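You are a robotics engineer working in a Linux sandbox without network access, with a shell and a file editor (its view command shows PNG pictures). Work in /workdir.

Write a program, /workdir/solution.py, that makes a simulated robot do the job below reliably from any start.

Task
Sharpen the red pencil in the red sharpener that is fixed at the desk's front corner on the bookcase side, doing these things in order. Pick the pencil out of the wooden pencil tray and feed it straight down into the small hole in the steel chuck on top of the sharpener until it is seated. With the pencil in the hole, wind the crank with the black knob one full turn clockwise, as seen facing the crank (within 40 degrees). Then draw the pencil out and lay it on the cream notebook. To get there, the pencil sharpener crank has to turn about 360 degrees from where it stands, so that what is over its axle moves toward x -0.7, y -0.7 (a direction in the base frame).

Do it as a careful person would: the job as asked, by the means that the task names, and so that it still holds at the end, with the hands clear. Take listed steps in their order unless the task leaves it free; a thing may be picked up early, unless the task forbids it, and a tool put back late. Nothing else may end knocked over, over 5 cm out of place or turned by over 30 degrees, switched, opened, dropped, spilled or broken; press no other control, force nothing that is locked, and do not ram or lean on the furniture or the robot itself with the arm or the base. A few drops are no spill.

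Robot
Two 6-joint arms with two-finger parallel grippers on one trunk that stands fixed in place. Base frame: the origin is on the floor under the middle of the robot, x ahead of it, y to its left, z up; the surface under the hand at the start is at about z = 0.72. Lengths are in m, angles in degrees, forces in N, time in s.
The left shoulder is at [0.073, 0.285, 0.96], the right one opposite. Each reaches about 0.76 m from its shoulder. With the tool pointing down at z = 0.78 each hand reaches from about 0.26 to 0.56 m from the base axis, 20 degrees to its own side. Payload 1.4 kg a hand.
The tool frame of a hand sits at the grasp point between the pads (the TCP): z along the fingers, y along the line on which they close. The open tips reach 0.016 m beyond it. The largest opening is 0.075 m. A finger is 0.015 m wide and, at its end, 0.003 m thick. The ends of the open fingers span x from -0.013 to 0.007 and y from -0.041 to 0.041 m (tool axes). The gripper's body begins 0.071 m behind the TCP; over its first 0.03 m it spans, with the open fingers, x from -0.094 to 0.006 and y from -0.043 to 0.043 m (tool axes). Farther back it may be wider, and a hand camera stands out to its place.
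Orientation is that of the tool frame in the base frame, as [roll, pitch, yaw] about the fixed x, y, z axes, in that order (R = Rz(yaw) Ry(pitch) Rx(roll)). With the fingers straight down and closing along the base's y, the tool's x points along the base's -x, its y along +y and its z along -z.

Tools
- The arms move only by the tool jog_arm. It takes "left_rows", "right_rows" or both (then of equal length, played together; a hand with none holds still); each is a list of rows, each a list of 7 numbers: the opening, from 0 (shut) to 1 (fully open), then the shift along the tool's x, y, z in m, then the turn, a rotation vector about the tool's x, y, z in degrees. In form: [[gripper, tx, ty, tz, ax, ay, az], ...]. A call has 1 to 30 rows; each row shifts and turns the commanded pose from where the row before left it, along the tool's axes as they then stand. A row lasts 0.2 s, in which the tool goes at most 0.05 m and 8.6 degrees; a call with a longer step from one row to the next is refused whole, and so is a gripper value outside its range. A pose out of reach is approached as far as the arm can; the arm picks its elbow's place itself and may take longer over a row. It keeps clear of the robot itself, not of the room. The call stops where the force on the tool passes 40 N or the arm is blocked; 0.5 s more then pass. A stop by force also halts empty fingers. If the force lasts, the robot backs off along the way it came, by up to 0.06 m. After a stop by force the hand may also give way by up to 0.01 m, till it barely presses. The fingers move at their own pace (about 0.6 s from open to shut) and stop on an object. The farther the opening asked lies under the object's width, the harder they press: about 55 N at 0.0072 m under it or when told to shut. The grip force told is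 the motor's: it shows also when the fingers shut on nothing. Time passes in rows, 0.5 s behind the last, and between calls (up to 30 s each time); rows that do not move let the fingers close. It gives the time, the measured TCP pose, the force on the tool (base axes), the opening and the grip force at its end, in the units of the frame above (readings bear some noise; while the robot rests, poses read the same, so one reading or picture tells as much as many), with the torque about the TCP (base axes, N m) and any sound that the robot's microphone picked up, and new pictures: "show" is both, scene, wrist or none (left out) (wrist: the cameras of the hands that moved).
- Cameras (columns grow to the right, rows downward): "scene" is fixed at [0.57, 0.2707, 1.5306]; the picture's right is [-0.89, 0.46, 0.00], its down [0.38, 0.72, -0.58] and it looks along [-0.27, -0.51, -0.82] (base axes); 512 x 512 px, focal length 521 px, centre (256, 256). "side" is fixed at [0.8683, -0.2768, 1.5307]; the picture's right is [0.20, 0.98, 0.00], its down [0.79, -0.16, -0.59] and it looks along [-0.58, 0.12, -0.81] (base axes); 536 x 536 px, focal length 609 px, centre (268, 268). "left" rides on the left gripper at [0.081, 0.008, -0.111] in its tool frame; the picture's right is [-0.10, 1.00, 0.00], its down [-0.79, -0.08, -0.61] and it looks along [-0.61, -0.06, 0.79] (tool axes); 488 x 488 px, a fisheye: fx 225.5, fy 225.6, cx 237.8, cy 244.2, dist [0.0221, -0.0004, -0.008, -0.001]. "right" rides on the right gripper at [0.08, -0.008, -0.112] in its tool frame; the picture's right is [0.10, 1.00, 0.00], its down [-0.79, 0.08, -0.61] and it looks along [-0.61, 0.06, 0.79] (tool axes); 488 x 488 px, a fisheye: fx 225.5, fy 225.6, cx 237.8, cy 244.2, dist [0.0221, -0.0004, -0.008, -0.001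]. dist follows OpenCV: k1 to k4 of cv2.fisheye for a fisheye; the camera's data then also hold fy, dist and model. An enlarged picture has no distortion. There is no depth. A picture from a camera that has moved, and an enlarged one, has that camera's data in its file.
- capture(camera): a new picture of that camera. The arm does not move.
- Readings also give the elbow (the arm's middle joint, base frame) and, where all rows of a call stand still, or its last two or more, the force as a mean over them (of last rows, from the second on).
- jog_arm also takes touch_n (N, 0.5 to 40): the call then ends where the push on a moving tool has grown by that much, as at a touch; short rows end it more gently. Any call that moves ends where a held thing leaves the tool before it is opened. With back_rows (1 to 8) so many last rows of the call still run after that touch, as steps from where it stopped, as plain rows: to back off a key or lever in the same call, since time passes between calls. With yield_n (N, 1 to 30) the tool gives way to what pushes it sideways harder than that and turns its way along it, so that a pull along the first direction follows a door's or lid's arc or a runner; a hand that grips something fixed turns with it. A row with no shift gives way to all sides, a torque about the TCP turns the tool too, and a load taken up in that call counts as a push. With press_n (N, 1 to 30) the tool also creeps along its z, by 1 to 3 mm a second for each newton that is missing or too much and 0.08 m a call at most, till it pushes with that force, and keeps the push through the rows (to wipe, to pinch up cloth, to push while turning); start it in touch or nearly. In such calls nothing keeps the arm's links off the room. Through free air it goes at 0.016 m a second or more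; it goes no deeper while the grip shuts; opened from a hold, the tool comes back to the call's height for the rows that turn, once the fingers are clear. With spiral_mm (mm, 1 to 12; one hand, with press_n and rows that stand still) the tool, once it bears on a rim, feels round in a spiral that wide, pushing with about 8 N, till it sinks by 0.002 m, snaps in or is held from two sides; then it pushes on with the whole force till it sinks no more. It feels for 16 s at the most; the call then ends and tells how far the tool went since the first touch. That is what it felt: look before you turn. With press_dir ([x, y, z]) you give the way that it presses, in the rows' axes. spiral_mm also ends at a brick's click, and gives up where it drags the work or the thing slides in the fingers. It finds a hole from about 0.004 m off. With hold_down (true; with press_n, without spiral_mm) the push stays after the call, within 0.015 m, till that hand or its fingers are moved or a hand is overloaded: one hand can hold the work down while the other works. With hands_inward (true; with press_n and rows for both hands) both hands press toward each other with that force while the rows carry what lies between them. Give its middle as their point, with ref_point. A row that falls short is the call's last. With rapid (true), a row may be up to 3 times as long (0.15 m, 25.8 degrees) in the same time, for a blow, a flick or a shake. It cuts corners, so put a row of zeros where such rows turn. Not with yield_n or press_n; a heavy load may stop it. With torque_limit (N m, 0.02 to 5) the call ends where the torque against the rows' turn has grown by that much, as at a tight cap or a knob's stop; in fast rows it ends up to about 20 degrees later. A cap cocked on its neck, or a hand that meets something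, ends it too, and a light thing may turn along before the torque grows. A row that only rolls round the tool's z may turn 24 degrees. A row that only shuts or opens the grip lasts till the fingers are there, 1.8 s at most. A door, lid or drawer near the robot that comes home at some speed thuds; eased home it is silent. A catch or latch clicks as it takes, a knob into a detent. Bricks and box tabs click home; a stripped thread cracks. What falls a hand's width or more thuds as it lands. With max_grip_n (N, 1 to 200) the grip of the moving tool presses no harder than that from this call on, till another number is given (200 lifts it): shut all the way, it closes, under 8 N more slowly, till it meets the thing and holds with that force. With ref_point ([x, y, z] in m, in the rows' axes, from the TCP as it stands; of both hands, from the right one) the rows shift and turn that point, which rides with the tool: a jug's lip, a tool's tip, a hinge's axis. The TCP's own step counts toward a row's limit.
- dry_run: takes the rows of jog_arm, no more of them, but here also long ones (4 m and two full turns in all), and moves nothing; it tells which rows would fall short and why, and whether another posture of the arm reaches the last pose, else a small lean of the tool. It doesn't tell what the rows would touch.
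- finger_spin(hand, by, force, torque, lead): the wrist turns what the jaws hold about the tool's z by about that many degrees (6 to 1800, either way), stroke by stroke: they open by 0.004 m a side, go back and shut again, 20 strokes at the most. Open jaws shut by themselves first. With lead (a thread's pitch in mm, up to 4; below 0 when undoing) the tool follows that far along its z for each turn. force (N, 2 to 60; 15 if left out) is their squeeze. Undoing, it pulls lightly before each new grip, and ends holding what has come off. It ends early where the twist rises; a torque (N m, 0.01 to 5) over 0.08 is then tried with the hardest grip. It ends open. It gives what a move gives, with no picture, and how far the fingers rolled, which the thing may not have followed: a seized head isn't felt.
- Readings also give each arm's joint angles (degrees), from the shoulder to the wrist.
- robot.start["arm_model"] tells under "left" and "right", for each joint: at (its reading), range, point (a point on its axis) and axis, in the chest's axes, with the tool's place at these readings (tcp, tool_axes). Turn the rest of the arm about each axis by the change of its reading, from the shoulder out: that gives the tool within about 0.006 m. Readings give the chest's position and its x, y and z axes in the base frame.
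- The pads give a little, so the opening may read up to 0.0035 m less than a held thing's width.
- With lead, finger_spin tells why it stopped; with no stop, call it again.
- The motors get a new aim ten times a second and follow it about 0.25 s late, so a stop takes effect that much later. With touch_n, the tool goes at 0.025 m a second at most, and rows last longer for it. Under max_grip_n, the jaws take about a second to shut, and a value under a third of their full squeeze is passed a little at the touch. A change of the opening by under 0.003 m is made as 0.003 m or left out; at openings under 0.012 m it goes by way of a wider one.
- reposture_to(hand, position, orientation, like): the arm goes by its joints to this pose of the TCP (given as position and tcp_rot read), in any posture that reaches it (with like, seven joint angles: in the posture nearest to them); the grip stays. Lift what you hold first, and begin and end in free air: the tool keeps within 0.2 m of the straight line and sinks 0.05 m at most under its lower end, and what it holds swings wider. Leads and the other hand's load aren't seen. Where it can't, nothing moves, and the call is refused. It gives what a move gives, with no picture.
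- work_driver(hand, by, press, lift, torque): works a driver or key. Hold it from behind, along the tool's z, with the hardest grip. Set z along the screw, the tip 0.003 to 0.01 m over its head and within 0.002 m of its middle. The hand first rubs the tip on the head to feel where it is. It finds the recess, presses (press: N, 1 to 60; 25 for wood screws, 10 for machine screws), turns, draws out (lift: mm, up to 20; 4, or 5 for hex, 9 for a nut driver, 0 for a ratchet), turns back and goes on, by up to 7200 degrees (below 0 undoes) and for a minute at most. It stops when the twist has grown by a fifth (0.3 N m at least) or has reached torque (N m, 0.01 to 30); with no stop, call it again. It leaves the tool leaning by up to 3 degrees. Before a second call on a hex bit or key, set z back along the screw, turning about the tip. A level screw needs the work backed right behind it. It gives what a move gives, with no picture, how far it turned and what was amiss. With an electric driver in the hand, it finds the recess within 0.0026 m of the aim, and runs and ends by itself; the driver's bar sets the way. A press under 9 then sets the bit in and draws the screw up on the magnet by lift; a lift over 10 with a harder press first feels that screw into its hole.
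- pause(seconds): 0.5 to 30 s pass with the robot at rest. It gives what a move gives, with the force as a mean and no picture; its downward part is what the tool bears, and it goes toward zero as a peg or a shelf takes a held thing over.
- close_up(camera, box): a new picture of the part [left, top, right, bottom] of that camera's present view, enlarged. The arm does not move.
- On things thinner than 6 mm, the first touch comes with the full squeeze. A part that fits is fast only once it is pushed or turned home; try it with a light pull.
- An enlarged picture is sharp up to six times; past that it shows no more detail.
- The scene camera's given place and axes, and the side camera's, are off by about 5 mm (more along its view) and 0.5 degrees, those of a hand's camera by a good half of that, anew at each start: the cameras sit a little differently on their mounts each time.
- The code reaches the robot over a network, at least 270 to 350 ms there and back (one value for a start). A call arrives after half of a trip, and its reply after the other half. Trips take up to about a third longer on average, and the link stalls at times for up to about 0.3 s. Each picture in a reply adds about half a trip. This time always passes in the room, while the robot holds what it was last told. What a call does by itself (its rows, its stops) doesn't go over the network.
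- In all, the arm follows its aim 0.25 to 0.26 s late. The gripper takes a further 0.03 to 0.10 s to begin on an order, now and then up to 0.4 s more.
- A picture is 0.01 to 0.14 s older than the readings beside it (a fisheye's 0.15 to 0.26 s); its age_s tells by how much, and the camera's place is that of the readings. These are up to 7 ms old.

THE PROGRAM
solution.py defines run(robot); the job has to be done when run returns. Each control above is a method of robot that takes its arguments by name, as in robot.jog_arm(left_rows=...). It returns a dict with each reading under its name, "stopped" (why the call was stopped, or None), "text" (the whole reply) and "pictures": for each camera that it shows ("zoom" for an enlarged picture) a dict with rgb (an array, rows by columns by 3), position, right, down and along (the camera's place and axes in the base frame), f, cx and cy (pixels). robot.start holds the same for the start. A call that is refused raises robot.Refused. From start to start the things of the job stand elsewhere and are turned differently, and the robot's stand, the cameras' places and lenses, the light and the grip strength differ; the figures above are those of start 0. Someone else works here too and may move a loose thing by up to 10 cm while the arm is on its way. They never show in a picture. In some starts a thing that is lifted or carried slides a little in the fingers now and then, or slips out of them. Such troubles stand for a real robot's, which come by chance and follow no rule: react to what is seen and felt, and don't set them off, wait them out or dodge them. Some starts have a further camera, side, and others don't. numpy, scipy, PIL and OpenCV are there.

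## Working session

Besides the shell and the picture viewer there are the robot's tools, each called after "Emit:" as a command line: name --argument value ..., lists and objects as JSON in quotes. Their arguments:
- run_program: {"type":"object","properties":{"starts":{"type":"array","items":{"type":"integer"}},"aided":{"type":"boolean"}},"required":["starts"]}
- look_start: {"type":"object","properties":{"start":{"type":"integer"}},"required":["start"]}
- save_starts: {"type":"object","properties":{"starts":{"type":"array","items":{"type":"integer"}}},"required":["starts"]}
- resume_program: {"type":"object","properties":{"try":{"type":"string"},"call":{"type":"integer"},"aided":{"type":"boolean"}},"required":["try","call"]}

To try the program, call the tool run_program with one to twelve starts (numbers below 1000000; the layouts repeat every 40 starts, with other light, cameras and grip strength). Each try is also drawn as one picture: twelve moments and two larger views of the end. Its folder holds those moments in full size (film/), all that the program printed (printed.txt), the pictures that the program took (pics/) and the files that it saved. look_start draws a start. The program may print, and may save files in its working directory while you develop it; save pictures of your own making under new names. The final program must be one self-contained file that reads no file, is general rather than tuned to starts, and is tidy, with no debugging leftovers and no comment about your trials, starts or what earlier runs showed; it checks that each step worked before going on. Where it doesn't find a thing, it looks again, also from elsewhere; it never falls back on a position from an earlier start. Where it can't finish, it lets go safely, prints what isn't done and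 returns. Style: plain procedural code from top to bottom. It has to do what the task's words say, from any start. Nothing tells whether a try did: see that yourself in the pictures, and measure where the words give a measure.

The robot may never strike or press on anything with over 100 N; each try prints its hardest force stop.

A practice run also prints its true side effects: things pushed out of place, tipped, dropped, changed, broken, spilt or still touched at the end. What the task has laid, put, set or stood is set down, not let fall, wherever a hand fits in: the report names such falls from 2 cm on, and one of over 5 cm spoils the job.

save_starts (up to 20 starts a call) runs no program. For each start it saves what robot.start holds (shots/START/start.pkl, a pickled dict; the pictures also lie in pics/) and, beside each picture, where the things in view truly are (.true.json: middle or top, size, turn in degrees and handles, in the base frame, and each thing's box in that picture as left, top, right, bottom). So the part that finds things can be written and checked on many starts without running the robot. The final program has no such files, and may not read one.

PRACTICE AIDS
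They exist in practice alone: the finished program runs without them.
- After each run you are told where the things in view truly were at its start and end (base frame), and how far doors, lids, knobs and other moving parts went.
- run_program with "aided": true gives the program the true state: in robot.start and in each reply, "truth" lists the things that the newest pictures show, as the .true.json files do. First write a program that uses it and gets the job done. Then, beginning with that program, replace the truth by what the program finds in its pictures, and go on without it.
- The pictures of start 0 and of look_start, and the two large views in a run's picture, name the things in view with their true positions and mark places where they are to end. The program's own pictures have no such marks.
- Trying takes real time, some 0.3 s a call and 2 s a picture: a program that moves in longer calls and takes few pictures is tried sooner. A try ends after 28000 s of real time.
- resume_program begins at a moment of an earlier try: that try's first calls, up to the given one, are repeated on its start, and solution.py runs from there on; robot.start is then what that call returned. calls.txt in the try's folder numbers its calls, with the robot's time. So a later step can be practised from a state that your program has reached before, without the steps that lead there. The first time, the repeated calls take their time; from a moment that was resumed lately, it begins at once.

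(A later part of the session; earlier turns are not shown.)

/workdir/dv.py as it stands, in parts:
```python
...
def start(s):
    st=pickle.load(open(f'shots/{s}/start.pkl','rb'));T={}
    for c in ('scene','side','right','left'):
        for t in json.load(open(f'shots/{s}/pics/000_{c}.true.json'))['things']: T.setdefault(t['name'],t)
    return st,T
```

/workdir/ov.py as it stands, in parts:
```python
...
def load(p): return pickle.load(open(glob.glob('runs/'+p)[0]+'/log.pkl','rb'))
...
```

```bash
cd /workdir && cat p2_find.py p9_dev.py x_resume.py x_slip.py; cat sm.py
```

```text
# ------------------------------------------------------------------------ finding things

def find_hole(camera, guess, reach):
    """The middle of the dark square in the chuck's top, or None."""
    step = 0.0003

    def rate(colours):
        light = colours.mean(axis=2)
        tint = np.abs(redness(colours)) + np.abs(colours[..., 0] - colours[..., 2])
        rims = [box_mean(light, step, size, offset) for side in (-0.009, 0.009)
                for size, offset in (((0.007, 0.012), (side, 0)), ((0.012, 0.007), (0, side)))]
        rim = (np.min(rims, axis=0) + np.mean(rims, axis=0)) / 2
        return rim - box_mean(light, step, (0.01, 0.01)) - 0.5 * box_mean(tint, step, (0.03, 0.03))

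    score, place, _ = best_match(camera, guess, ALONG, FRONT, reach + 0.02, step, [0], rate)
    return place if score > 0.25 else None


def find_sharpener(camera):
    """The hole of the sharpener: a red block with the steel chuck on top. Or None."""
    step = 0.004
    offsets = steps(DESK_REACH, step)
    points = grid(DESK_MIDDLE + UP * 0.055, ALONG, FRONT, offsets, offsets)
    red = np.clip(redness(log_colours(camera, points)), 0.4, 1.1) - 0.4
    scores = box_mean(red, step, (0.075, 0.075)) - box_mean(red, step, (0.2, 0.2))
    peaks = (scores == ndimage.maximum_filter(scores, 25)) & (scores > 0.1)
    for place in points[peaks][np.argsort(-scores[peaks])]:
        hole = find_hole(camera, flat(place) + UP * CHUCK_Z, 0.04)
        if hole is not None:
            return hole
    return None


def find_book(camera, guess, reach):
    """The notebook's middle and the direction of its long side, or None."""
    step = 0.003

    def rate(colours):
        light, contrasts = colours[..., 2], []
        on_pencil = cv2.dilate(redness(colours), np.ones((3, 3))) > 0.5
        light = np.where(on_pencil, ndimage.grey_closing(light, 9), light)
        for side in (-1, 1):
            for size, half in (((0.009, 0.8 * BOOK_WIDTH), np.array([BOOK_LENGTH / 2, 0])),
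                               ((0.8 * BOOK_LENGTH, 0.009), np.array([0, BOOK_WIDTH / 2]))):
                inner, outer = (box_mean(light, step, size, side * (half + gap * unit(half)))
                                for gap in (-0.007, 0.009))
                contrasts.append(inner - outer)
        size = (0.85 * BOOK_LENGTH, 0.85 * BOOK_WIDTH)
        spread = np.sqrt(np.abs(box_mean(light ** 2, step, size) - box_mean(light, step, size) ** 2))
        return np.tanh(np.array(contrasts) / 0.6).mean(axis=0) - spread

    score, place, direction = best_match(camera, flat(guess) + UP * BOOK_Z, ALONG, FRONT,
                                         reach + 0.1, step, range(0, 180, 4), rate)
    return (place, direction) if score > 0.55 else None


def find_red_bar(camera, guess, across, down, reach, angles, length):
    """A point on the pencil's red shaft, as it appears in a plane, and its direction. Or None."""
    step = 0.0015 if reach > 0.15 else 0.001

    def rate(colours):
        red = redness(colours)
        flanks = [box_mean(red, step, (0.008, 0.003), (0, side))
                  for side in (-0.022, -0.0075, 0.0075, 0.022)]
        ridge = box_mean(red, step, (0.008, 0.005)) - np.max(flanks, axis=0)
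        return box_mean(np.tanh(np.maximum(ridge, 0) / 0.4), step, (length, 0))

    score, place, direction = best_match(camera, guess, across, down, reach + length / 2, step,
                                         angles, rate)
    return (place, direction) if score > 0.35 else None


def trace_shaft(camera, place, direction, normal):
    """Follow the red shaft in the plane with this normal: its front and rear end, or None."""
    step = 0.0005
    xs, ys = steps(PENCIL_LENGTH, step), steps(0.02, step)
    for _ in range(3):
        sideways = np.cross(normal, direction)
        points = grid(place, direction, sideways, xs, ys)
        red, green, blue = np.exp(log_colours(camera, points)).transpose(2, 0, 1)
        crimson = cv2.blur(np.maximum(red - green - 1.5 * np.maximum(green - blue, 0), 0), (5, 1))
        raised = cv2.morphologyEx(crimson, cv2.MORPH_TOPHAT, np.ones((29, 1), np.uint8))
        raised[np.abs(ys) > 0.006] = 0
        level = max(np.median(raised.max(axis=0)[np.abs(xs) < 0.025]), 10)
        inside = np.clip(5 * raised / level - 1.3, 0, 1)
        inside = cv2.morphologyEx(inside, cv2.MORPH_CLOSE, np.ones((11, 1), np.uint8))  # over glare
        widths = inside.sum(axis=0) * step
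        runs, _ = ndimage.label(ndimage.binary_closing(widths > 0.0025, np.ones(35)))
        run = runs == 1 + np.bincount(runs, minlength=2)[1:].argmax()
        if run.sum() * step < 0.03:
            return None
        middles = ys @ inside[:, run] / (inside[:, run].sum(axis=0) + 1e-9)
        line = np.polyfit(xs[run], middles, 1, w=np.minimum(widths[run], 0.007) ** 3)
        ends = np.array([place + x * direction + np.polyval(line, x) * sideways for x in xs[run][[-1, 0]]])
        place, direction = ends.mean(axis=0), unit(ends[0] - ends[1])
    return ends


def cone_contrast(camera, end, outward):
    """How much the stretch beyond an end of the lying shaft stands out as bare wood."""
    points = grid(end + 0.004 * outward, outward, np.cross(UP, outward),
                  steps(0.004, 0.001), np.array([-0.007, 0.0, 0.007]))
    one_side, middle, other_side = log_colours(camera, points)
    contrast = middle - (one_side + other_side) / 2
    return np.maximum(contrast[:, 1], 2 * (contrast[:, 1] - contrast[:, 2])).mean()


def find_neighbour(camera, spot, direction):
    """How far aside a yellow or green pencil lies, if one is close by this spot of the red one."""
    offsets = steps(0.016, 0.001)
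    points = grid(spot, direction, np.cross(UP, direction), steps(0.006, 0.001), offsets)
    red = np.convolve(redness(log_colours(camera, points)).mean(axis=1), np.ones(5) / 5, "valid")
    return offsets[2 + red.argmin()] if red.min() < -0.52 else None


def find_knob(camera, axle):
    """The middle of the black knob, as it appears in the crank's plane, or None."""
    offsets = steps(CRANK_RADIUS + 0.025, 0.001)
    places = grid(axle, ALONG, UP, offsets, offsets).reshape(-1, 1, 3)
    circle = KNOB_RADIUS * np.array([turn(FRONT, angle) @ UP for angle in range(0, 360, 15)])
    rings = np.array([log_colours(camera, places + share * circle) for share in (0.3, 0.6, 0.85, 1.2)])
    not_black = 2 * rings.max(axis=3) - rings.min(axis=3)
    disc = not_black[:3].mean(axis=(0, 2))
    scores = np.tanh((not_black[3] - not_black[2]) / 0.4).mean(axis=1) - (disc - disc.min())
    return places[scores.argmax(), 0] if scores.max() > 0.4 else None


# ---- development only
import pickle, time as _time, traceback
np.set_printoptions(precision=4, suppress=True, linewidth=200)
_LOG = []; _S = {'depth': 0, 'truth': {}, 'rig': None}
def _fmt(x):
    if isinstance(x, dict): return '<%s>' % x.get('name', 'd')
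    if isinstance(x, (tuple, list)): return '(' + ' '.join(_fmt(y) for y in x) + ')'
    if isinstance(x, np.ndarray): return np.array2string(x.round(4), separator=',').replace('\n', '').replace(' ', '') if x.size < 8 else '<arr>'
    if isinstance(x, (float, np.floating)): return '%.4g' % x
    return str(x)
def _say(*a): print('%6.1f' % _S.get('t', 0), '  ' * _S['depth'], *a)
def _tr(name):
    t = _S['truth'].get(name)
    return '' if t is None else ' '.join(f'{k}={t[k]}' for k in ('centre', 'top', 'yaw', 'tilt', 'foot_top_z', 'now', 'handles') if k in t)
class _Proxy:
    def __init__(self, robot): self.r = robot; self.start = robot.start; self.Refused = robot.Refused; self.note(robot.start)
    def note(self, r):
        seen = set()
        for t in r.get('truth', []) or []:
            if t['name'] not in seen: _S['truth'][t['name']] = t; seen.add(t['name'])
        _S['t'] = r.get('time', _S.get('t', 0)); _S['fresh'] = 'pencil' in seen
    def __getattr__(self, n):
        def call(**k):
            r = getattr(self.r, n)(**k); self.note(r)
            extra = [l for l in r['text'].split('\n') if not l.startswith(('time', 'left_', 'right_', 'chest', 'stops so', 'stopped')) and l.strip() and 'joints allow' not in l]
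            if n == 'jog_arm':
                _S['n'] = _S.get('n', 0) + 1
                if extra or r.get('stopped'): _say('!!', r.get('stopped'), ' | '.join(extra)[:400])
            return r
        return call
def _wrap(name, show=None, step=False):
    f = globals()[name]
    def g(*a, **k):
        if step: _say('>', name); _S['depth'] += 1
        try: r = f(*a, **k)
        finally:
            if step: _S['depth'] -= 1
        if show: show(name, a, k, r)
        return r
    globals()[name] = g
def _finder(truth):
    def show(name, a, k, r):
        _LOG.append((name, _S['t'], a, r, dict(_S['truth']))); _say(name, a[0].get('name'), _fmt(r), 'score %.2f' % _S.get('score', 0), '|', _tr(truth))
    return show
def _score(name, a, k, r): _S['score'] = r[0]
def _move(name, a, k, r):
    rig, side, p, R = a[:4]; q, Q = pose(rig, side)
    _say('move', side, _fmt(p), 'err', ((q - p) * 1000).round(1), '%.1fdeg' % np.degrees(Rotation.from_matrix(Q @ R.T).magnitude()), 'n', _S.pop('n', 0), 'F', rig[side + '_contact_force'], 'w', rig[side + '_gripper_width'], 'q', np.delete(np.round(rig[side + '_joint angles']).astype(int), 2), ('miss(A,F,U) %s' % ((np.array([ALONG, FRONT, UP]) @ (held_pencil(rig)[0] - rig['sight of hole'][1])) * 1000).round(1)) if rig['holder'] == 'left' and 'sight of hole' in rig else '')
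def _look(name, a, k, r):
    _LOG.append((name, _S['t'], (r,), None, dict(_S['truth'])))
    if a[1] in a[0]['error']: _say('look', a[1], 'E', Rotation.from_matrix(a[0]['error'][a[1]]).as_rotvec(degrees=True).round(1))
def _plain(name, a, k, r): _say(name, _fmt(r), _S['truth'].get('pencil sharpener crank', {}).get('now') if name == 'spot_knob' else '')
def _held(name, a, k, r): _say(name, _fmt(r), 'held', _fmt(held_pencil(a[0])), 'in tool', _fmt(a[0]['held']), '|', _tr('pencil'))
def _grip(name, a, k, r): _say('grip', a[1], a[2], a[0][a[1] + '_gripper_width'], a[0][a[1] + '_finger_force'], a[0][a[1] + '_contact_force'])
def _press(name, a, k, r):
    rig, side = a[:2]; p, R = pose(rig, side); _S.pop('n', 0)
    _say('press', side, _fmt(a[2:]), k, 'tcp', _fmt(p), 'tip', _fmt(p + R @ FINGERTIP), 'F', rig[side + '_contact_force'], 'held', _fmt(held_pencil(rig)) if rig['holder'] else '', '|', _tr('pencil'))
_wrap('press_down', _press); _wrap('cross_sightings', _plain)
_wrap('best_match', _score)
for _n, _t in (('find_hole', 'sharpener hole'), ('find_book', 'stamp book'), ('find_red_bar', 'pencil'), ('trace_shaft', 'pencil'), ('find_knob', 'pencil sharpener crank')): _wrap(_n, _finder(_t))
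_wrap('move', _move); _wrap('look', _look); _wrap('grip', _grip); _wrap('aim_pencil', _held); _wrap('take_pencil', _held)
for _n in ('find_neighbour', 'cone_contrast', 'mount_error', 'pencil_stands', 'spot_knob'): _wrap(_n, _plain)
for _n in ('pick_up', 'put_down', 'hand_over', 'insert', 'stroke', 'draw_out', 'locate_book', 'locate_pencil', 'get_clear', 'wind_crank'): _wrap(_n, step=True)
_run = run
def run(robot):
    try: _run(_Proxy(robot))
    except Exception: print(traceback.format_exc())
    finally: pickle.dump(_LOG, open('log.pkl', 'wb')); print('.' * 2100)

# ---- resume experiment
_set_up = set_up
def set_up(robot):
    import pickle
    now = dict(robot.start)
    robot.start = pickle.load(open('/workdir/shots/START/start.pkl', 'rb'))
    rig = _set_up(robot)
    rig.update({k: v for k, v in now.items() if k != 'arm_model'})
    for side in ('left', 'right'):
        rig['opening'][side] = float(np.clip(rig[side + '_gripper_width'] / 0.075, 0, 1))
    _S['rig'] = rig
    PRELUDE
    return rig

def run(robot):
    import pickle
    rig = dict(robot.start, robot=robot, holder=None, error={"right": Rotation.from_rotvec([-0.1,0.1,-2.1],degrees=True).as_matrix(), "left": np.eye(3)}, mount={}, opening={"right": 0})
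    ims=[]
    def snap():
        r=robot.close_up(camera="right",box=[190,190,290,290]); ims.append(r["pictures"]["zoom"]["rgb"])
        cam=camera_of(robot.capture(camera="scene")["pictures"]["scene"]); p,R=pose(rig,"right"); u,v=to_pixels(cam,p+R@FINGERTIP)
        u=max(u,45); r=robot.close_up(camera="scene",box=[int(u-43),int(v-43),int(u+43),int(v+43)]); ims.append(r["pictures"]["zoom"]["rgb"])
        t=[x for x in r.get("truth",[]) if x["name"]=="pencil"][:1]
        print(rig["time"],np.round(p,4), rig["right_gripper_width"], rig["right_finger_force"], [(x["centre"],x["tilt"],x["foot_top_z"]) for x in t])
    snap()
    for k in range(5):
        try: shift(rig,"right",0.012*(UP-0.3*np.array([1,0,0])),pace=0.005)
        except RuntimeError as e: print(e)
        snap()
    pickle.dump(ims,open("ims.pkl","wb"))
"""python3 sm.py RUNGLOB -> short summary of each try"""
import sys,glob,re
for d in sorted(glob.glob('runs/'+sys.argv[1]+'*'),key=lambda d:(d.split('_')[0],int(d.split('start')[1].split('_')[0]))):
    L=open(d+'/printed.txt').read().split('\n')
    print('==',d,[l for l in L if l.startswith(('Done','Not done','Traceback'))])
    for l in L:
        if l.startswith('Trouble') or '!!' in l: print('   ',l.strip()[:200])
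    if len(sys.argv)>2:
        m=[re.search(r'miss\(A,F,U\) \[(.*)\]',l) for l in L]
        m=[[float(x) for x in k.group(1).split()] for k in m if k]
        print('    ins',' '.join('%.0f:%.1f,%.1f'%(u,a,f) for a,f,u in m if u<20))
        for l in L:
            if re.search('press |spot_knob|grip left 0 ',l): print('   ',re.sub(r'tcp \[.*?\]|\{\}|yaw=\S*|foot.*','',re.sub(' +',' ',l))[:200])
```

```bash
cd /workdir && awk '{ if (length($0)>260) print substr($0,1,260); else print }' runs/023_start25/printed.txt | tail -n 60
```

```text
 240.7    > locate_pencil
 240.7      find_red_bar scene ([0.3686,-0.0114,0.7275] [-0.7071,-0.7071,0.]) score 0.37 | centre=[0.516, 0.032, 0.88] yaw=46.0 tilt=2 foot_top_z=[0.802, 0.959]
 240.7      trace_shaft scene [[0.3031,-0.0784,0.7275],[0.4613,0.0851,0.7275]] score 0.37 | centre=[0.516, 0.032, 0.88] yaw=46.0 tilt=2 foot_top_z=[0.802, 0.959]
 240.7      find_red_bar side None score 0.32 | centre=[0.516, 0.032, 0.88] yaw=46.0 tilt=2 foot_top_z=[0.802, 0.959]
 247.0      move right [0.38,-0.36,1.] err [-1.1  2.5  0.1] 1.0deg n 2 F [-5.9, 0.5, -2.9] w 0.0749 q [ -5  17  80  82  89 -48] 
 247.0      look right E [ 2.8 -0.5  0.7]
 247.0      find_red_bar right ([0.2716,-0.2656,0.7275] [-0.9063,-0.4226,0.]) score 0.56 | centre=[0.516, 0.032, 0.88] yaw=46.0 tilt=2 foot_top_z=[0.802, 0.959]
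 247.0      trace_shaft right [[0.2147,-0.292,0.7275],[0.3043,-0.2498,0.7275]] score 0.56 | centre=[0.516, 0.032, 0.88] yaw=46.0 tilt=2 foot_top_z=[0.802, 0.959]
 247.0      find_red_bar scene ([0.3676,-0.0124,0.7275] [-0.7071,-0.7071,0.]) score 0.37 | centre=[0.516, 0.032, 0.88] yaw=46.0 tilt=2 foot_top_z=[0.802, 0.959]
 247.0      trace_shaft scene [[0.3032,-0.0785,0.7275],[0.4602,0.0841,0.7275]] score 0.37 | centre=[0.516, 0.032, 0.88] yaw=46.0 tilt=2 foot_top_z=[0.802, 0.959]
 252.8      !! None right hand out of reach, approached as far as the arm can: row 6 (row 6: joint 4 at its end (1 is at the shoulder); short by 0.019 m and 1.0 degrees)
 253.8      !! None right hand out of reach, approached as far as the arm can: row 1 (row 1: joint 4 at its end (1 is at the shoulder); short by 0.013 m and 1.0 degrees)
Trouble with laying the pencil on the notebook: the right hand does not get to its place.
 253.8  > get_clear
 254.8    grip left 1.0 0.0749 0.0 [1.4, -0.2, 0.3]
 255.8    !! None left hand out of reach, approached as far as the arm can: row 1 (row 1: the arm would meet the robot's body; short by 0.011 m and 0.0 degrees)
 256.8    !! None left hand out of reach, approached as far as the arm can: row 1 (row 1: the arm would meet the robot's body; short by 0.014 m and 0.0 degrees)
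Trouble with getting clear: the left hand does not get to its place.
 257.8  !! None left hand out of reach, approached as far as the arm can: row 1 (row 1: the arm would meet the robot's body; short by 0.021 m and 0.0 degrees)
 258.9  !! None left hand out of reach, approached as far as the arm can: row 1 (row 1: the arm would meet the robot's body; short by 0.021 m and 0.0 degrees)
Trouble with laying the pencil on the notebook: the left hand does not get to its place.
 258.9  > get_clear
 259.9    grip left 1.0 0.0749 0.1 [1.1, -0.9, -0.7]
 260.9    !! None left hand out of reach, approached as far as the arm can: row 1 (row 1: the arm would meet the robot's body; short by 0.013 m and 0.0 degrees)
 262.0    !! None left hand out of reach, approached as far as the arm can: row 1 (row 1: the arm would meet the robot's body; short by 0.014 m and 0.0 degrees)
Trouble with getting clear: the left hand does not get to its place.
 263.1  !! None left hand out of reach, approached as far as the arm can: row 1 (row 1: the arm would meet the robot's body; short by 0.021 m and 0.0 degrees)
 264.1  !! None left hand out of reach, approached as far as the arm can: row 1 (row 1: the arm would meet the robot's body; short by 0.021 m and 0.0 degrees)
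Trouble with laying the pencil on the notebook: the left hand does not get to its place.
 264.1  > get_clear
 265.1    grip left 1.0 0.0749 0.1 [0.6, -1.1, -0.6]
 266.1    !! None left hand out of reach, approached as far as the arm can: row 1 (row 1: the arm would meet the robot's body; short by 0.014 m and 0.0 degrees)
 267.1    !! None left hand out of reach, approached as far as the arm can: row 1 (row 1: the arm would meet the robot's body; short by 0.013 m and 0.0 degrees)
Trouble with getting clear: the left hand does not get to its place.
 268.1  !! None left hand out of reach, approached as far as the arm can: row 1 (row 1: the arm would meet the robot's body; short by 0.023 m and 0.0 degrees)
 269.1  !! None left hand out of reach, approached as far as the arm can: row 1 (row 1: the arm would meet the robot's body; short by 0.021 m and 0.0 degrees)
Trouble with laying the pencil on the notebook: the left hand does not get to its place.
 269.1  > get_clear
 270.1    grip left 1.0 0.0749 0.0 [1.2, 0.1, 0.7]
 271.1    !! None left hand out of reach, approached as far as the arm can: row 1 (row 1: the arm would meet the robot's body; short by 0.014 m and 0.0 degrees)
 272.2    !! None left hand out of reach, approached as far as the arm can: row 1 (row 1: the arm would meet the robot's body; short by 0.013 m and 0.0 degrees)
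Trouble with getting clear: the left hand does not get to its place.
 273.2  !! None left hand out of reach, approached as far as the arm can: row 1 (row 1: the arm would meet the robot's body; short by 0.022 m and 0.0 degrees)
 274.2  !! None left hand out of reach, approached as far as the arm can: row 1 (row 1: the arm would meet the robot's body; short by 0.021 m and 0.0 degrees)
Trouble with laying the pencil on the notebook: the left hand does not get to its place.
 274.2  > get_clear
 275.2    grip left 1.0 0.0749 0.0 [-1.4, -0.5, -0.5]
 276.2    !! None left hand out of reach, approached as far as the arm can: row 1 (row 1: the arm would meet the robot's body; short by 0.013 m and 0.0 degrees)
 277.2    !! None left hand out of reach, approached as far as the arm can: row 1 (row 1: the arm would meet the robot's body; short by 0.013 m and 0.0 degrees)
Trouble with getting clear: the left hand does not get to its place.
 278.2  !! None left hand out of reach, approached as far as the arm can: row 1 (row 1: the arm would meet the robot's body; short by 0.022 m and 0.0 degrees)
 279.3  !! None left hand out of reach, approached as far as the arm can: row 1 (row 1: the arm would meet the robot's body; short by 0.021 m and 0.0 degrees)
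Trouble with laying the pencil on the notebook: the left hand does not get to its place.
 279.3  > get_clear
 280.3    grip left 1.0 0.0749 0.0 [0.5, -0.9, -0.3]
 281.3    !! None left hand out of reach, approached as far as the arm can: row 1 (row 1: the arm would meet the robot's body; short by 0.014 m and 0.0 degrees)
 282.3    !! None left hand out of reach, approached as far as the arm can: row 1 (row 1: the arm would meet the robot's body; short by 0.013 m and 0.0 degrees)
Trouble with getting clear: the left hand does not get to its place.
Not done: laying the pencil on the notebook.
....................................................................................................................................................................................................................................................................
```

```bash
cd /workdir && awk '$1+0>190 && $1+0<241 || /^Trouble/' runs/023_start25/printed.txt | cut -c1-230 | head -n 60
```

```text
 203.6      grip left 0.8 0.0602 0.1 [0.6, -0.1, 0.9]
 205.2      move left [0.3964,0.1082,0.8107] err [-1.6  0.9 -4. ] 0.7deg n 26 F [0.7, -1.3, -5.4] w 0.0602 q [ 30  38 160 -80  76 -94] 
 208.6    move left [0.4376,0.1641,0.856] err [-0.6  0.1  0.4] 0.9deg n 1 F [-0.6, -1.7, -3.7] w 0.0749 q [  9  13 143 -30  59 -21] 
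 208.6    look left E [-0.2  0.2  0.7]
 208.6    find_knob left [0.4355,0.063,0.782] score 0.77 | centre=[0.449, 0.067, 0.784] now=363.9 handles=[[0.434, 0.069, 0.784]]
 211.2    move left [0.3881,0.1147,0.856] err [3.4 0.8 1.5] 0.3deg n 1 F [4.8, -1.3, -1.7] w 0.0749 q [ 21   7 150 -35  69 -13] 
 211.2    look left E [0.1 0.2 0.9]
 211.2    find_knob left [0.4355,0.063,0.784] score 0.77 | centre=[0.449, 0.067, 0.784] now=363.9 handles=[[0.434, 0.069, 0.784]]
 211.2    spot_knob (4.15 [0.4358,0.0627,0.7829]) 363.9
 214.4  move left [0.3128,0.1912,0.962] err [-4.   0.4 -2.7] 0.5deg n 1 F [0.5, -3.0, -3.1] w 0.0749 q [  7 -38 152  12  58 -21] 
 215.8  move right [0.4061,-0.0336,0.993] err [ 2.7  0.7 -4.7] 1.2deg n 1 F [4.1, 2.4, 3.0] w 0.0749 q [ 33  12  96  34  74 -19] 
 215.8  look right E [0.4 0.5 1.5]
 215.8  find_hole right [0.3882,0.0453,0.842] score 0.29 | top=[0.516, 0.035, 0.802] yaw=-135.0
 215.8  find_red_bar right None score 0.24 | centre=[0.516, 0.032, 0.88] yaw=46.0 tilt=2 foot_top_z=[0.802, 0.959]
 215.8  pencil_stands False 
 215.8  > pick_up
 218.3    grip right 1.0 0.0749 0.1 [4.4, 1.5, 1.0]
 218.3    > locate_pencil
 218.3      find_red_bar scene ([0.4429,0.0608,0.7275] [-0.7071,-0.7071,0.]) score 0.37 | centre=[0.516, 0.032, 0.88] yaw=46.0 tilt=2 foot_top_z=[0.802, 0.959]
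 218.3      trace_shaft scene [[0.3434,-0.0381,0.7275],[0.5181,0.1372,0.7275]] score 0.37 | centre=[0.516, 0.032, 0.88] yaw=46.0 tilt=2 foot_top_z=[0.802, 0.959]
 218.3      find_red_bar side None score 0.30 | centre=[0.516, 0.032, 0.88] yaw=46.0 tilt=2 foot_top_z=[0.802, 0.959]
 224.5      move right [0.38,-0.36,1.] err [-4.2  1.9  1. ] 1.4deg n 2 F [0.0, 0.7, -1.5] w 0.0749 q [ -5  16  82  81  90 -48] 
 224.5      look right E [ 2.9 -0.7  0.7]
 224.5      find_red_bar right ([0.258,-0.2729,0.7275] [-0.891,-0.454,0.]) score 0.55 | centre=[0.516, 0.032, 0.88] yaw=46.0 tilt=2 foot_top_z=[0.802, 0.959]
 224.5      trace_shaft right [[0.2164,-0.2921,0.7275],[0.3059,-0.2497,0.7275]] score 0.55 | centre=[0.516, 0.032, 0.88] yaw=46.0 tilt=2 foot_top_z=[0.802, 0.959]
 224.5      find_red_bar scene ([0.3686,-0.0114,0.7275] [-0.7071,-0.7071,0.]) score 0.38 | centre=[0.516, 0.032, 0.88] yaw=46.0 tilt=2 foot_top_z=[0.802, 0.959]
 224.5      trace_shaft scene [[0.3029,-0.0789,0.7275],[0.4612,0.0852,0.7275]] score 0.38 | centre=[0.516, 0.032, 0.88] yaw=46.0 tilt=2 foot_top_z=[0.802, 0.959]
 230.2      !! None right hand out of reach, approached as far as the arm can: row 6 (row 6: joint 4 at its end (1 is at the shoulder); short by 0.027 m and 1.0 degrees)
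 231.2      !! None right hand out of reach, approached as far as the arm can: row 1 (row 1: joint 4 at its end (1 is at the shoulder); short by 0.019 m and 1.0 degrees)
Trouble with laying the pencil on the notebook: the right hand does not get to its place.
 231.2  > get_clear
 232.2    grip left 1.0 0.0749 0.1 [0.6, -1.1, -1.1]
 233.6    move left [0.2847,0.2161,0.9804] err [ 0.6 -1.  -2.3] 0.3deg n 4 F [1.0, -1.5, -4.1] w 0.0749 q [ -1 -46 149  27  51 -27] 
 235.1    move left [0.2468,0.1867,0.962] err [ 1.7 -0.4  8.6] 1.8deg n 1 F [-2.2, -0.8, -0.8] w 0.0749 q [ 14 -60 156  27  62 -17] 
 236.1  move left [0.2468,0.1867,0.962] err [-0.6 -1.1 -0.5] 0.4deg n 1 F [1.1, 2.4, 2.8] w 0.0749 q [ 14 -59 156  27  63 -17] 
 238.3  move right [0.3401,-0.0381,0.993] err [ 1.8 -1.1 -3.3] 1.1deg n 1 F [3.9, 2.2, 2.2] w 0.0749 q [ 40   0 107  36  79 -16] 
 238.3  look right E [0.2 0.6 1.8]
 238.3  find_hole right [0.3225,0.041,0.842] score 0.27 | top=[0.516, 0.035, 0.802] yaw=-135.0
 238.3  find_red_bar right None score 0.22 | centre=[0.516, 0.032, 0.88] yaw=46.0 tilt=2 foot_top_z=[0.802, 0.959]
 238.3  pencil_stands False 
 238.3  > pick_up
 240.7    grip right 1.0 0.0749 0.1 [3.6, 2.5, 1.4]
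 240.7    > locate_pencil
 240.7      find_red_bar scene ([0.3686,-0.0114,0.7275] [-0.7071,-0.7071,0.]) score 0.37 | centre=[0.516, 0.032, 0.88] yaw=46.0 tilt=2 foot_top_z=[0.802, 0.959]
 240.7      trace_shaft scene [[0.3031,-0.0784,0.7275],[0.4613,0.0851,0.7275]] score 0.37 | centre=[0.516, 0.032, 0.88] yaw=46.0 tilt=2 foot_top_z=[0.802, 0.959]
 240.7      find_red_bar side None score 0.32 | centre=[0.516, 0.032, 0.88] yaw=46.0 tilt=2 foot_top_z=[0.802, 0.959]
Trouble with laying the pencil on the notebook: the right hand does not get to its place.
Trouble with getting clear: the left hand does not get to its place.
Trouble with laying the pencil on the notebook: the left hand does not get to its place.
Trouble with getting clear: the left hand does not get to its place.
Trouble with laying the pencil on the notebook: the left hand does not get to its place.
Trouble with getting clear: the left hand does not get to its place.
Trouble with laying the pencil on the notebook: the left hand does not get to its place.
Trouble with getting clear: the left hand does not get to its place.
Trouble with laying the pencil on the notebook: the left hand does not get to its place.
Trouble with getting clear: the left hand does not get to its place.
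Trouble with laying the pencil on the notebook: the left hand does not get to its place.
Trouble with getting clear: the left hand does not get to its place.
```

```bash
cd /workdir && python3 -c "
import pickle,numpy as np
s=pickle.load(open('shots/25/start.pkl','rb'))
print(s['arm_model']['right']); print(s['right_position'],s['left_position'], s['right_joint angles'])
"; ls shots | head -50; cat kin.py | head -60
```

```text
{'at': [-42.82, 3.53, 0.0, 98.43, 77.68, 90.73, -42.66], 'range': [[-148.0, 173.0], [-88.0, 118.0], [0.0, 0.0], [2.0, 175.0], [-88.0, 88.0], [2.0, 178.0], [-118.0, 118.0]], 'point': [[0.06, -0.3, -0.0409], [0.0747, -0.3136, 0.0], [0.0747, -0.3136, 0.0], [0.0866, -0.3246, 0.2635], [0.2715, -0.496, 0.2714], [0.3008, -0.5232, 0.1976], [0.2717, -0.4968, 0.1621]], 'axis': [[0.0, 0.0, 1.0], [0.6797, 0.7335, 0.0], [0.0, 0.0, 0.0], [0.6797, 0.7335, 0.0], [0.6797, 0.7335, 0.0], [-0.7335, 0.6797, -0.0061], [-0.0041, -0.0135, -0.9999]], 'slides': [False, False, False, False, False, False, False], 'tcp': [0.2272, -0.4984, 0.0313], 'tool_axes': [[-1.0, 0.0029, 0.0041], [0.0029, 0.9999, -0.0135], [-0.0041, -0.0135, -0.9999]]}
[0.2271, -0.4985, 0.9914] [0.2666, 0.0618, 0.9929] [-42.8, 3.5, 0.0, 98.4, 77.7, 90.7, -42.7]
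0
1
10
11
12
13
14
15
16
17
18
19
2
20
21
22
23
24
25
26
27
28
29
3
4
5
6
7
8
9
import numpy as np,pickle
from scipy.spatial.transform import Rotation as Ro
from scipy.optimize import least_squares
S=pickle.load(open('shots/0/start.pkl','rb'))
def fk(side,q,st=S,pts=False):
    m=st['arm_model'][side]; R=np.eye(3);t=np.zeros(3);P=[]
    for i in range(7):
        P.append(R@np.array(m['point'][i])+t+[0,0,0.96])
        if i==2: continue
        r=Ro.from_rotvec(np.array(m['axis'][i])*np.radians(q[i]-m['at'][i])).as_matrix();p=np.array(m['point'][i])
        t=t+R@(p-r@p);R=R@r
    out=R@np.array(m['tcp'])+t+[0,0,0.9602],R@np.array(m['tool_axes']).T
    return out+(P,) if pts else out
def ik(side,p,R,q0=None):
    m=S['arm_model'][side];rg=np.array(m['range']);idx=[0,1,3,4,5,6]
    q0=np.array(m['at'] if q0 is None else q0,float)
    def full(x):
        q=np.zeros(7);q[idx]=x;return q
    def res(x):
        a,b=fk(side,full(x));return np.r_[(a-p)*1000,Ro.from_matrix(b@R.T).as_rotvec()*200]
    r=least_squares(res,np.clip(q0[idx],rg[idx,0]+.1,rg[idx,1]-.1),bounds=(rg[idx,0],rg[idx,1]))
    return full(r.x),np.linalg.norm(r.fun)
if __name__=='__main__':
    for s in (1,5,12):
        st=pickle.load(open(f'shots/{s}/start.pkl','rb'))
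        print(fk('right',st['right_joint angles'])[0],st['right_position'])
    U=np.array([-1,-1,0])/2**.5;N=np.array([-1,1,0])/2**.5;Z=np.array([0,0,1.])
    for P in ([0.524,-0.388],[0.58,-0.3],[0.647,-0.266],[0.632,-0.319],[0.603,-0.36]):
      for a,b in ((0,0),(10,0),(15,0),(20,0),(25,0),(30,0),(35,0),(40,0),(10,10),(15,10),(20,10),(25,10),(30,10),(15,15),(20,15),(25,15),(20,20)):
        R0=np.array([U,np.cross(-Z,U),-Z]).T
        R=R0@Ro.from_euler('x',b*np.sign(R0[:,1]@N),degrees=True).as_matrix()@Ro.from_euler('y',-a,degrees=True).as_matrix()
        q,e=ik('right',np.r_[P,0.728]-R[:,2]*0.012,R)
        if e<1: print(P,a,b,np.round(q),round(e,1),np.round(R[:,2],2))
```

```bash
cd /workdir && grep -n "find_hole\|pencil_stands\|Trouble\|> " runs/023_start25/printed.txt | cut -c1-200 | head -n 60
```

```text
4:   0.0  find_hole scene None score -0.09 | top=[0.516, 0.035, 0.802] yaw=-135.0
5:   0.0  find_hole scene [0.514,0.0451,0.842] score 0.98 | top=[0.516, 0.035, 0.802] yaw=-135.0
6:   0.0  > pick_up
8:   2.0    > locate_pencil
64:  45.4  > hand_over
81:  65.8  > insert
85:  71.5    find_hole right [0.5193,0.0444,0.842] score 1.52 | top=[0.516, 0.035, 0.802] yaw=-135.0
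90:  73.7    find_hole right [0.5193,0.0444,0.842] score 1.53 | top=[0.516, 0.035, 0.802] yaw=-135.0
93:  73.7    find_hole left [0.5206,0.033,0.842] score 1.30 | top=[0.516, 0.035, 0.802] yaw=-135.0
100:  77.3    find_hole right [0.5193,0.0444,0.842] score 1.51 | top=[0.516, 0.035, 0.802] yaw=-135.0
103:  77.3    find_hole left [0.5191,0.0311,0.842] score 1.33 | top=[0.516, 0.035, 0.802] yaw=-135.0
110:  80.9    find_hole right [0.5195,0.0442,0.842] score 1.51 | top=[0.516, 0.035, 0.802] yaw=-135.0
113:  80.9    find_hole left [0.5191,0.0306,0.842] score 1.33 | top=[0.516, 0.035, 0.802] yaw=-135.0
122:  85.4    find_hole right [0.5193,0.0444,0.842] score 1.51 | top=[0.516, 0.035, 0.802] yaw=-135.0
125:  85.4    find_hole left [0.5193,0.0304,0.842] score 1.29 | top=[0.516, 0.035, 0.802] yaw=-135.0
132:  87.9    find_hole right [0.5195,0.0442,0.842] score 1.53 | top=[0.516, 0.035, 0.802] yaw=-135.0
135:  87.9    find_hole left [0.5197,0.0309,0.842] score 1.26 | top=[0.516, 0.035, 0.802] yaw=-135.0
142:  90.5    find_hole right [0.5197,0.044,0.842] score 1.52 | top=[0.516, 0.035, 0.802] yaw=-135.0
145:  90.5    find_hole left [0.52,0.0319,0.842] score 1.26 | top=[0.516, 0.035, 0.802] yaw=-135.0
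152:  93.0    find_hole right [0.5197,0.044,0.842] score 1.53 | top=[0.516, 0.035, 0.802] yaw=-135.0
155:  93.0    find_hole left [0.5204,0.0319,0.842] score 1.28 | top=[0.516, 0.035, 0.802] yaw=-135.0
172: 113.8  find_hole right [0.4542,0.0497,0.842] score 0.40 | top=[0.516, 0.035, 0.802] yaw=-135.0
175: 113.8  pencil_stands True 
176: 113.8  > wind_crank
184: 119.4    > stroke
197: 165.6    > stroke
213: 215.8  find_hole right [0.3882,0.0453,0.842] score 0.29 | top=[0.516, 0.035, 0.802] yaw=-135.0
215: 215.8  pencil_stands False 
216: 215.8  > pick_up
218: 218.3    > locate_pencil
230:Trouble with laying the pencil on the notebook: the right hand does not get to its place.
231: 231.2  > get_clear
238: 238.3  find_hole right [0.3225,0.041,0.842] score 0.27 | top=[0.516, 0.035, 0.802] yaw=-135.0
240: 238.3  pencil_stands False 
241: 238.3  > pick_up
243: 240.7    > locate_pencil
255:Trouble with laying the pencil on the notebook: the right hand does not get to its place.
256: 253.8  > get_clear
260:Trouble with getting clear: the left hand does not get to its place.
263:Trouble with laying the pencil on the notebook: the left hand does not get to its place.
264: 258.9  > get_clear
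268:Trouble with getting clear: the left hand does not get to its place.
271:Trouble with laying the pencil on the notebook: the left hand does not get to its place.
272: 264.1  > get_clear
276:Trouble with getting clear: the left hand does not get to its place.
279:Trouble with laying the pencil on the notebook: the left hand does not get to its place.
280: 269.1  > get_clear
284:Trouble with getting clear: the left hand does not get to its place.
287:Trouble with laying the pencil on the notebook: the left hand does not get to its place.
288: 274.2  > get_clear
292:Trouble with getting clear: the left hand does not get to its place.
295:Trouble with laying the pencil on the notebook: the left hand does not get to its place.
296: 279.3  > get_clear
300:Trouble with getting clear: the left hand does not get to its place.
```

```bash
cd /workdir && cat ov.py; grep -h "find_hole right" runs/0{12,17,22,23}*/printed.txt | sed 's/.*score \([0-9.]*\).*/\1/' | sort -n | uniq -c | awk '{printf "%s:%s ",$2,$1}'
```

```text
"""python3 ov.py RUNGLOB t0 t1 [names] -> v/a.png"""
import sys,glob,pickle,numpy as np,cv2,mont
import final as F
def load(p): return pickle.load(open(glob.glob('runs/'+p)[0]+'/log.pkl','rb'))
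def draw(L,keep=lambda n,t:True,gamma=0.8):
    ims={};
    for name,t,a,r,T in L:
        if not keep(name,t): continue
        cam=a[0];k=id(cam['rgb'])
        if k not in ims: ims[k]=[(255*(cam['rgb']/255.)**gamma).astype(np.uint8),f'{t} {cam.get("name")}']
        im=ims[k][0];px=lambda X:tuple(np.int32(F.to_pixels(cam,np.array(X))*16))
        if r is None:
            if name!='look': ims[k][1]+=' NO:'+name
            continue
        if name=='trace_shaft':
            for e in r[:2]: cv2.circle(im,px(e),48,(0,255,0),1,cv2.LINE_AA,4)
            cv2.line(im,px(r[0]),px(r[1]),(0,255,0),1,cv2.LINE_AA,4)
        if name=='find_red_bar': cv2.line(im,px(r[0]-.01*r[1]),px(r[0]+.01*r[1]),(0,128,255),1,cv2.LINE_AA,4)
        if name=='find_hole': cv2.polylines(im,[np.array([px(r+.005*(i*F.ALONG+j*F.FRONT)) for i,j in((1,1),(1,-1),(-1,-1),(-1,1))])],True,(0,255,255),1,cv2.LINE_AA,4)
        if name=='find_book': cv2.polylines(im,[np.array([px(r[0]+i*.075*r[1]+j*.055*np.cross(F.UP,r[1])) for i,j in((1,1),(1,-1),(-1,-1),(-1,1))])],True,(0,255,255),1,cv2.LINE_AA,4)
        if name=='find_knob': cv2.polylines(im,[np.array([px(r+.012*F.turn(F.FRONT,q)@F.UP) for q in range(0,360,20)])],True,(0,255,255),1,cv2.LINE_AA,4)
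    return list(ims.values())
if __name__=='__main__':
    t0,t1=float(sys.argv[2]),float(sys.argv[3]);names=sys.argv[4:]
    v=draw(load(sys.argv[1]),lambda n,t:t0<=t<=t1 and (any(k in n for k in names) if names else n!='look'))
    print(len(v));mont.mont([a for a,b in v[:12]],4,'v/a.png',[b for a,b in v])
0.27:1 0.29:1 0.34:1 0.37:1 0.39:1 0.40:1 0.42:1 0.46:4 0.47:2 0.48:3 0.49:3 0.50:2 0.51:2 0.52:1 0.53:3 0.54:3 0.55:3 0.56:1 0.57:3 0.59:1 0.60:2 0.61:3 0.62:1 0.64:1 1.33:3 1.34:3 1.36:4 1.37:6 1.38:9 1.39:4 1.40:11 1.41:13 1.42:12 1.43:9 1.44:10 1.45:11 1.46:9 1.47:14 1.48:11 1.49:9 1.50:12 1.51:12 1.52:16 1.53:10 1.54:4 1.55:2 1.58:1 
```

```bash
cd /workdir && sed -n 160,176p runs/023_start25/printed.txt | cut -c1-260; python3 ov.py 023_start25 110 116 find_hole look trace_shaft
```

```text
  97.5    move left [0.5247,0.0298,0.9629] err [-0.3 -0.7 -0.6] 0.1deg n 1 F [-0.1, -1.2, 2.0] w 0.0048 q [ 26  22 100   0  73 -10] miss(A,F,U) [ 0.8  0.4 -5.3]
  98.7    move left [0.525,0.0297,0.9593] err [0.1 0.4 0.9] 0.1deg n 1 F [4.5, -2.8, 2.7] w 0.0048 q [ 26  22 100  -1  73 -10] miss(A,F,U) [-0.4  0.4 -7.5]
  99.8    move left [0.5248,0.0298,0.9572] err [-0.2  0.4  0. ] 0.0deg n 1 F [1.7, -1.4, 2.0] w 0.0048 q [ 26  23 101  -1  73 -10] miss(A,F,U) [ -0.1   0.8 -10.5]
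 100.8    move left [0.5248,0.0298,0.9542] err [ 0.4 -0.1  0.5] 0.0deg n 1 F [-0.7, 0.3, 2.4] w 0.0048 q [ 26  23 101  -2  73 -10] miss(A,F,U) [ -0.2   0.  -13. ]
 101.8    move left [0.5248,0.0298,0.9517] err [ 0.1  0.5 -0.8] 0.1deg n 1 F [-0.8, -0.4, 1.9] w 0.0048 q [ 26  23 102  -3  73 -10] miss(A,F,U) [ -0.3   0.9 -16.7]
 102.8    move left [0.5251,0.0298,0.9479] err [ 0.2 -0.1 -0.1] 0.1deg n 1 F [-0.5, 0.3, 2.3] w 0.0048 q [ 26  24 102  -3  73 -10] miss(A,F,U) [ -0.2  -0.  -19.9]
 103.8    move left [0.5248,0.0298,0.9448] err [-0.1 -0.7  0.1] 0.0deg n 1 F [-4.0, 1.1, 1.5] w 0.0048 q [ 26  24 102  -4  73 -10] miss(A,F,U) [  0.6  -0.  -22.8]
 107.7    press left (5 3) {} tcp [0.5267,0.0268,0.9246] tip [0.5348,0.0186,0.9124] F [-1.6, 0.9, 5.0] held ([0.5244,0.0273,0.7989] [0.0123,-0.02,-0.9997]) | centre=[0.518, 0.033, 0.881] yaw=46.0 tilt=2 foot_top_z=[0.802, 0.959]
 109.3    grip left 0.5 0.0378 0.0 [-0.7, 0.6, 0.7]
 112.8    move left [0.463,0.0901,0.9256] err [-2.7  1.4 -3.7] 0.5deg n 3 F [-0.3, -0.7, -3.0] w 0.0378 q [ 21  10 128 -16  67 -13] 
 113.8  move right [0.4712,-0.0389,0.993] err [-0.2  3.6  4.4] 1.2deg n 1 F [-3.6, -2.0, 0.3] w 0.0749 q [ 28  22  82  38  71 -24] 
 113.8  look right E [0.6 0.3 2. ]
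 113.8  find_hole right [0.4542,0.0497,0.842] score 0.40 | top=[0.516, 0.035, 0.802] yaw=-135.0
 113.8  find_red_bar right ([0.4891,0.0421,0.8244] [-0.2528,0.0554,-0.9659]) score 0.77 | centre=[0.516, 0.032, 0.88] yaw=46.0 tilt=2 foot_top_z=[0.802, 0.959]
 113.8  trace_shaft right [[0.5177,0.0358,0.8449],[0.5208,0.0351,0.9623]] score 0.77 | centre=[0.516, 0.032, 0.88] yaw=46.0 tilt=2 foot_top_z=[0.802, 0.959]
 113.8  pencil_stands True 
 113.8  > wind_crank
3
```

View /workdir/v/a.png

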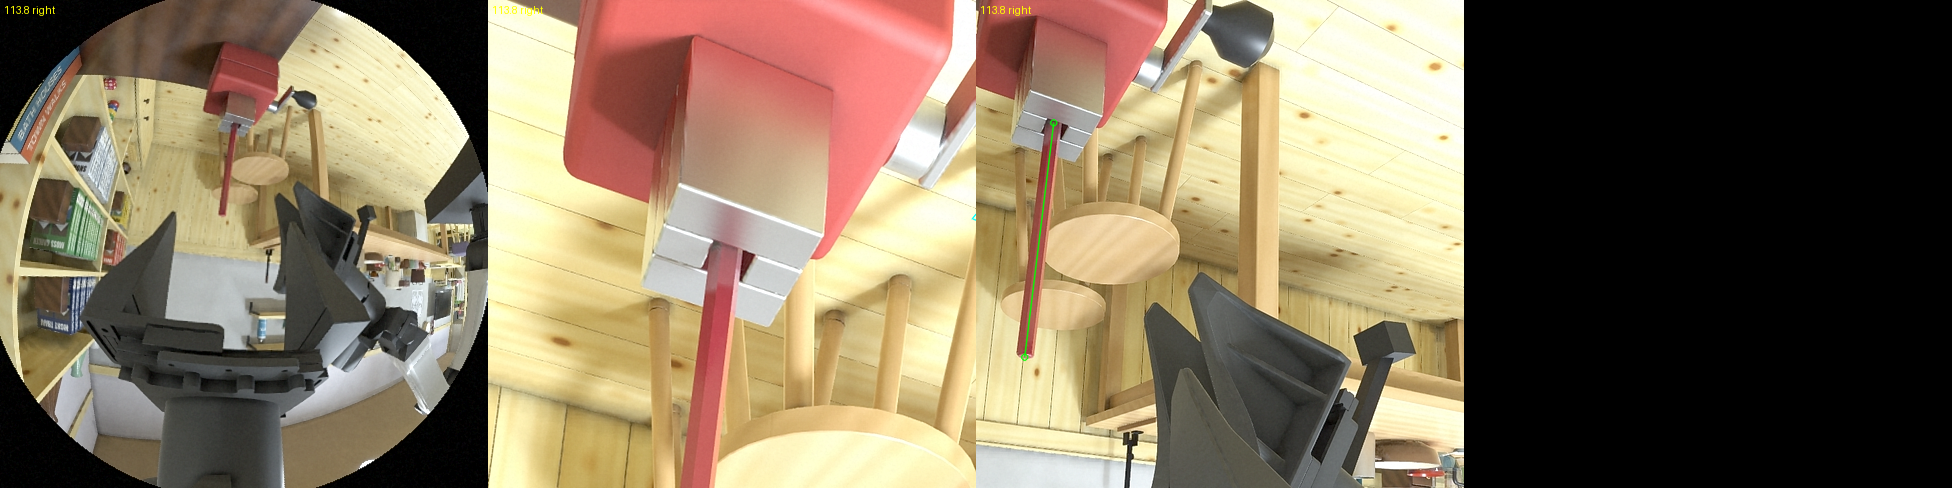

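```bash
cd /workdir && for c in scene side left; do echo "== $c"; grep -h "find_hole $c \[" runs/0{12,17,18,22,23}*/printed.txt | sed 's/.*score \([0-9.]*\).*/\1/' | sort -n | awk '{k=int($1*10)/10; n[k]++} END {for (k in n) printf "%s:%s\n",k,n[k]}' | sort -n | tr '\n' ' '; echo; done; grep -h "find_hole .* None" runs/0{12,17,18,22,23}*/printed.txt | sed 's/.*find_hole//' | cut -c1-30 | sort | uniq -c; cat t13.py | head -40; ls shots/25 shots/25/pics
```

```text
== scene
0.5:1 0.8:2 0.9:3 1:4 1.1:3 1.2:6 1.3:7 1.4:3 1.6:1 
== side

== left
0.9:3 1:19 1.1:31 1.2:93 1.3:76 1.4:8 
      1  scene None score -0.02 | top=
      1  scene None score -0.09 | top=
      1  scene None score -0.11 | top=
      1  scene None score -0.14 | top=
import ov,glob,numpy as np
from final import *
np.set_printoptions(precision=2,suppress=True,linewidth=250)
for d in sorted(glob.glob('runs/01[278]_*')+glob.glob('runs/020_*')):
    L=ov.load(d[5:]);n=0
    for name,t,a,r,T in L:
        if name=='trace_shaft' and r is not None and a[0]['name']=='right' and abs(r[0][2]-LYING_Z)<1e-4 and np.linalg.norm(r[0]-r[1])<0.11 and a[0]['position'][2]>0.80:
            dr=unit(r[0]-r[1]);spot=r[0]-(PICK_HOLD-CONE_LENGTH)*dr
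            offsets = steps(0.024, 0.001)
            points = grid(spot, dr, np.cross(UP, dr), steps(0.006, 0.001), offsets)
            red = np.convolve(redness(log_colours(a[0], points)).mean(axis=1), np.ones(5) / 5, "valid")
            print(d[5:],t,find_neighbour(a[0],spot,dr),red[::2]);n+=1
            if n>=(4 if 'start17' in d else 1):break
shots/25:
pics
start.pkl

shots/25/pics:
000_left.json
000_left.png
000_left.true.json
000_right.json
000_right.png
000_right.true.json
000_scene.json
000_scene.png
000_scene.true.json
000_side.json
000_side.png
000_side.true.json
```

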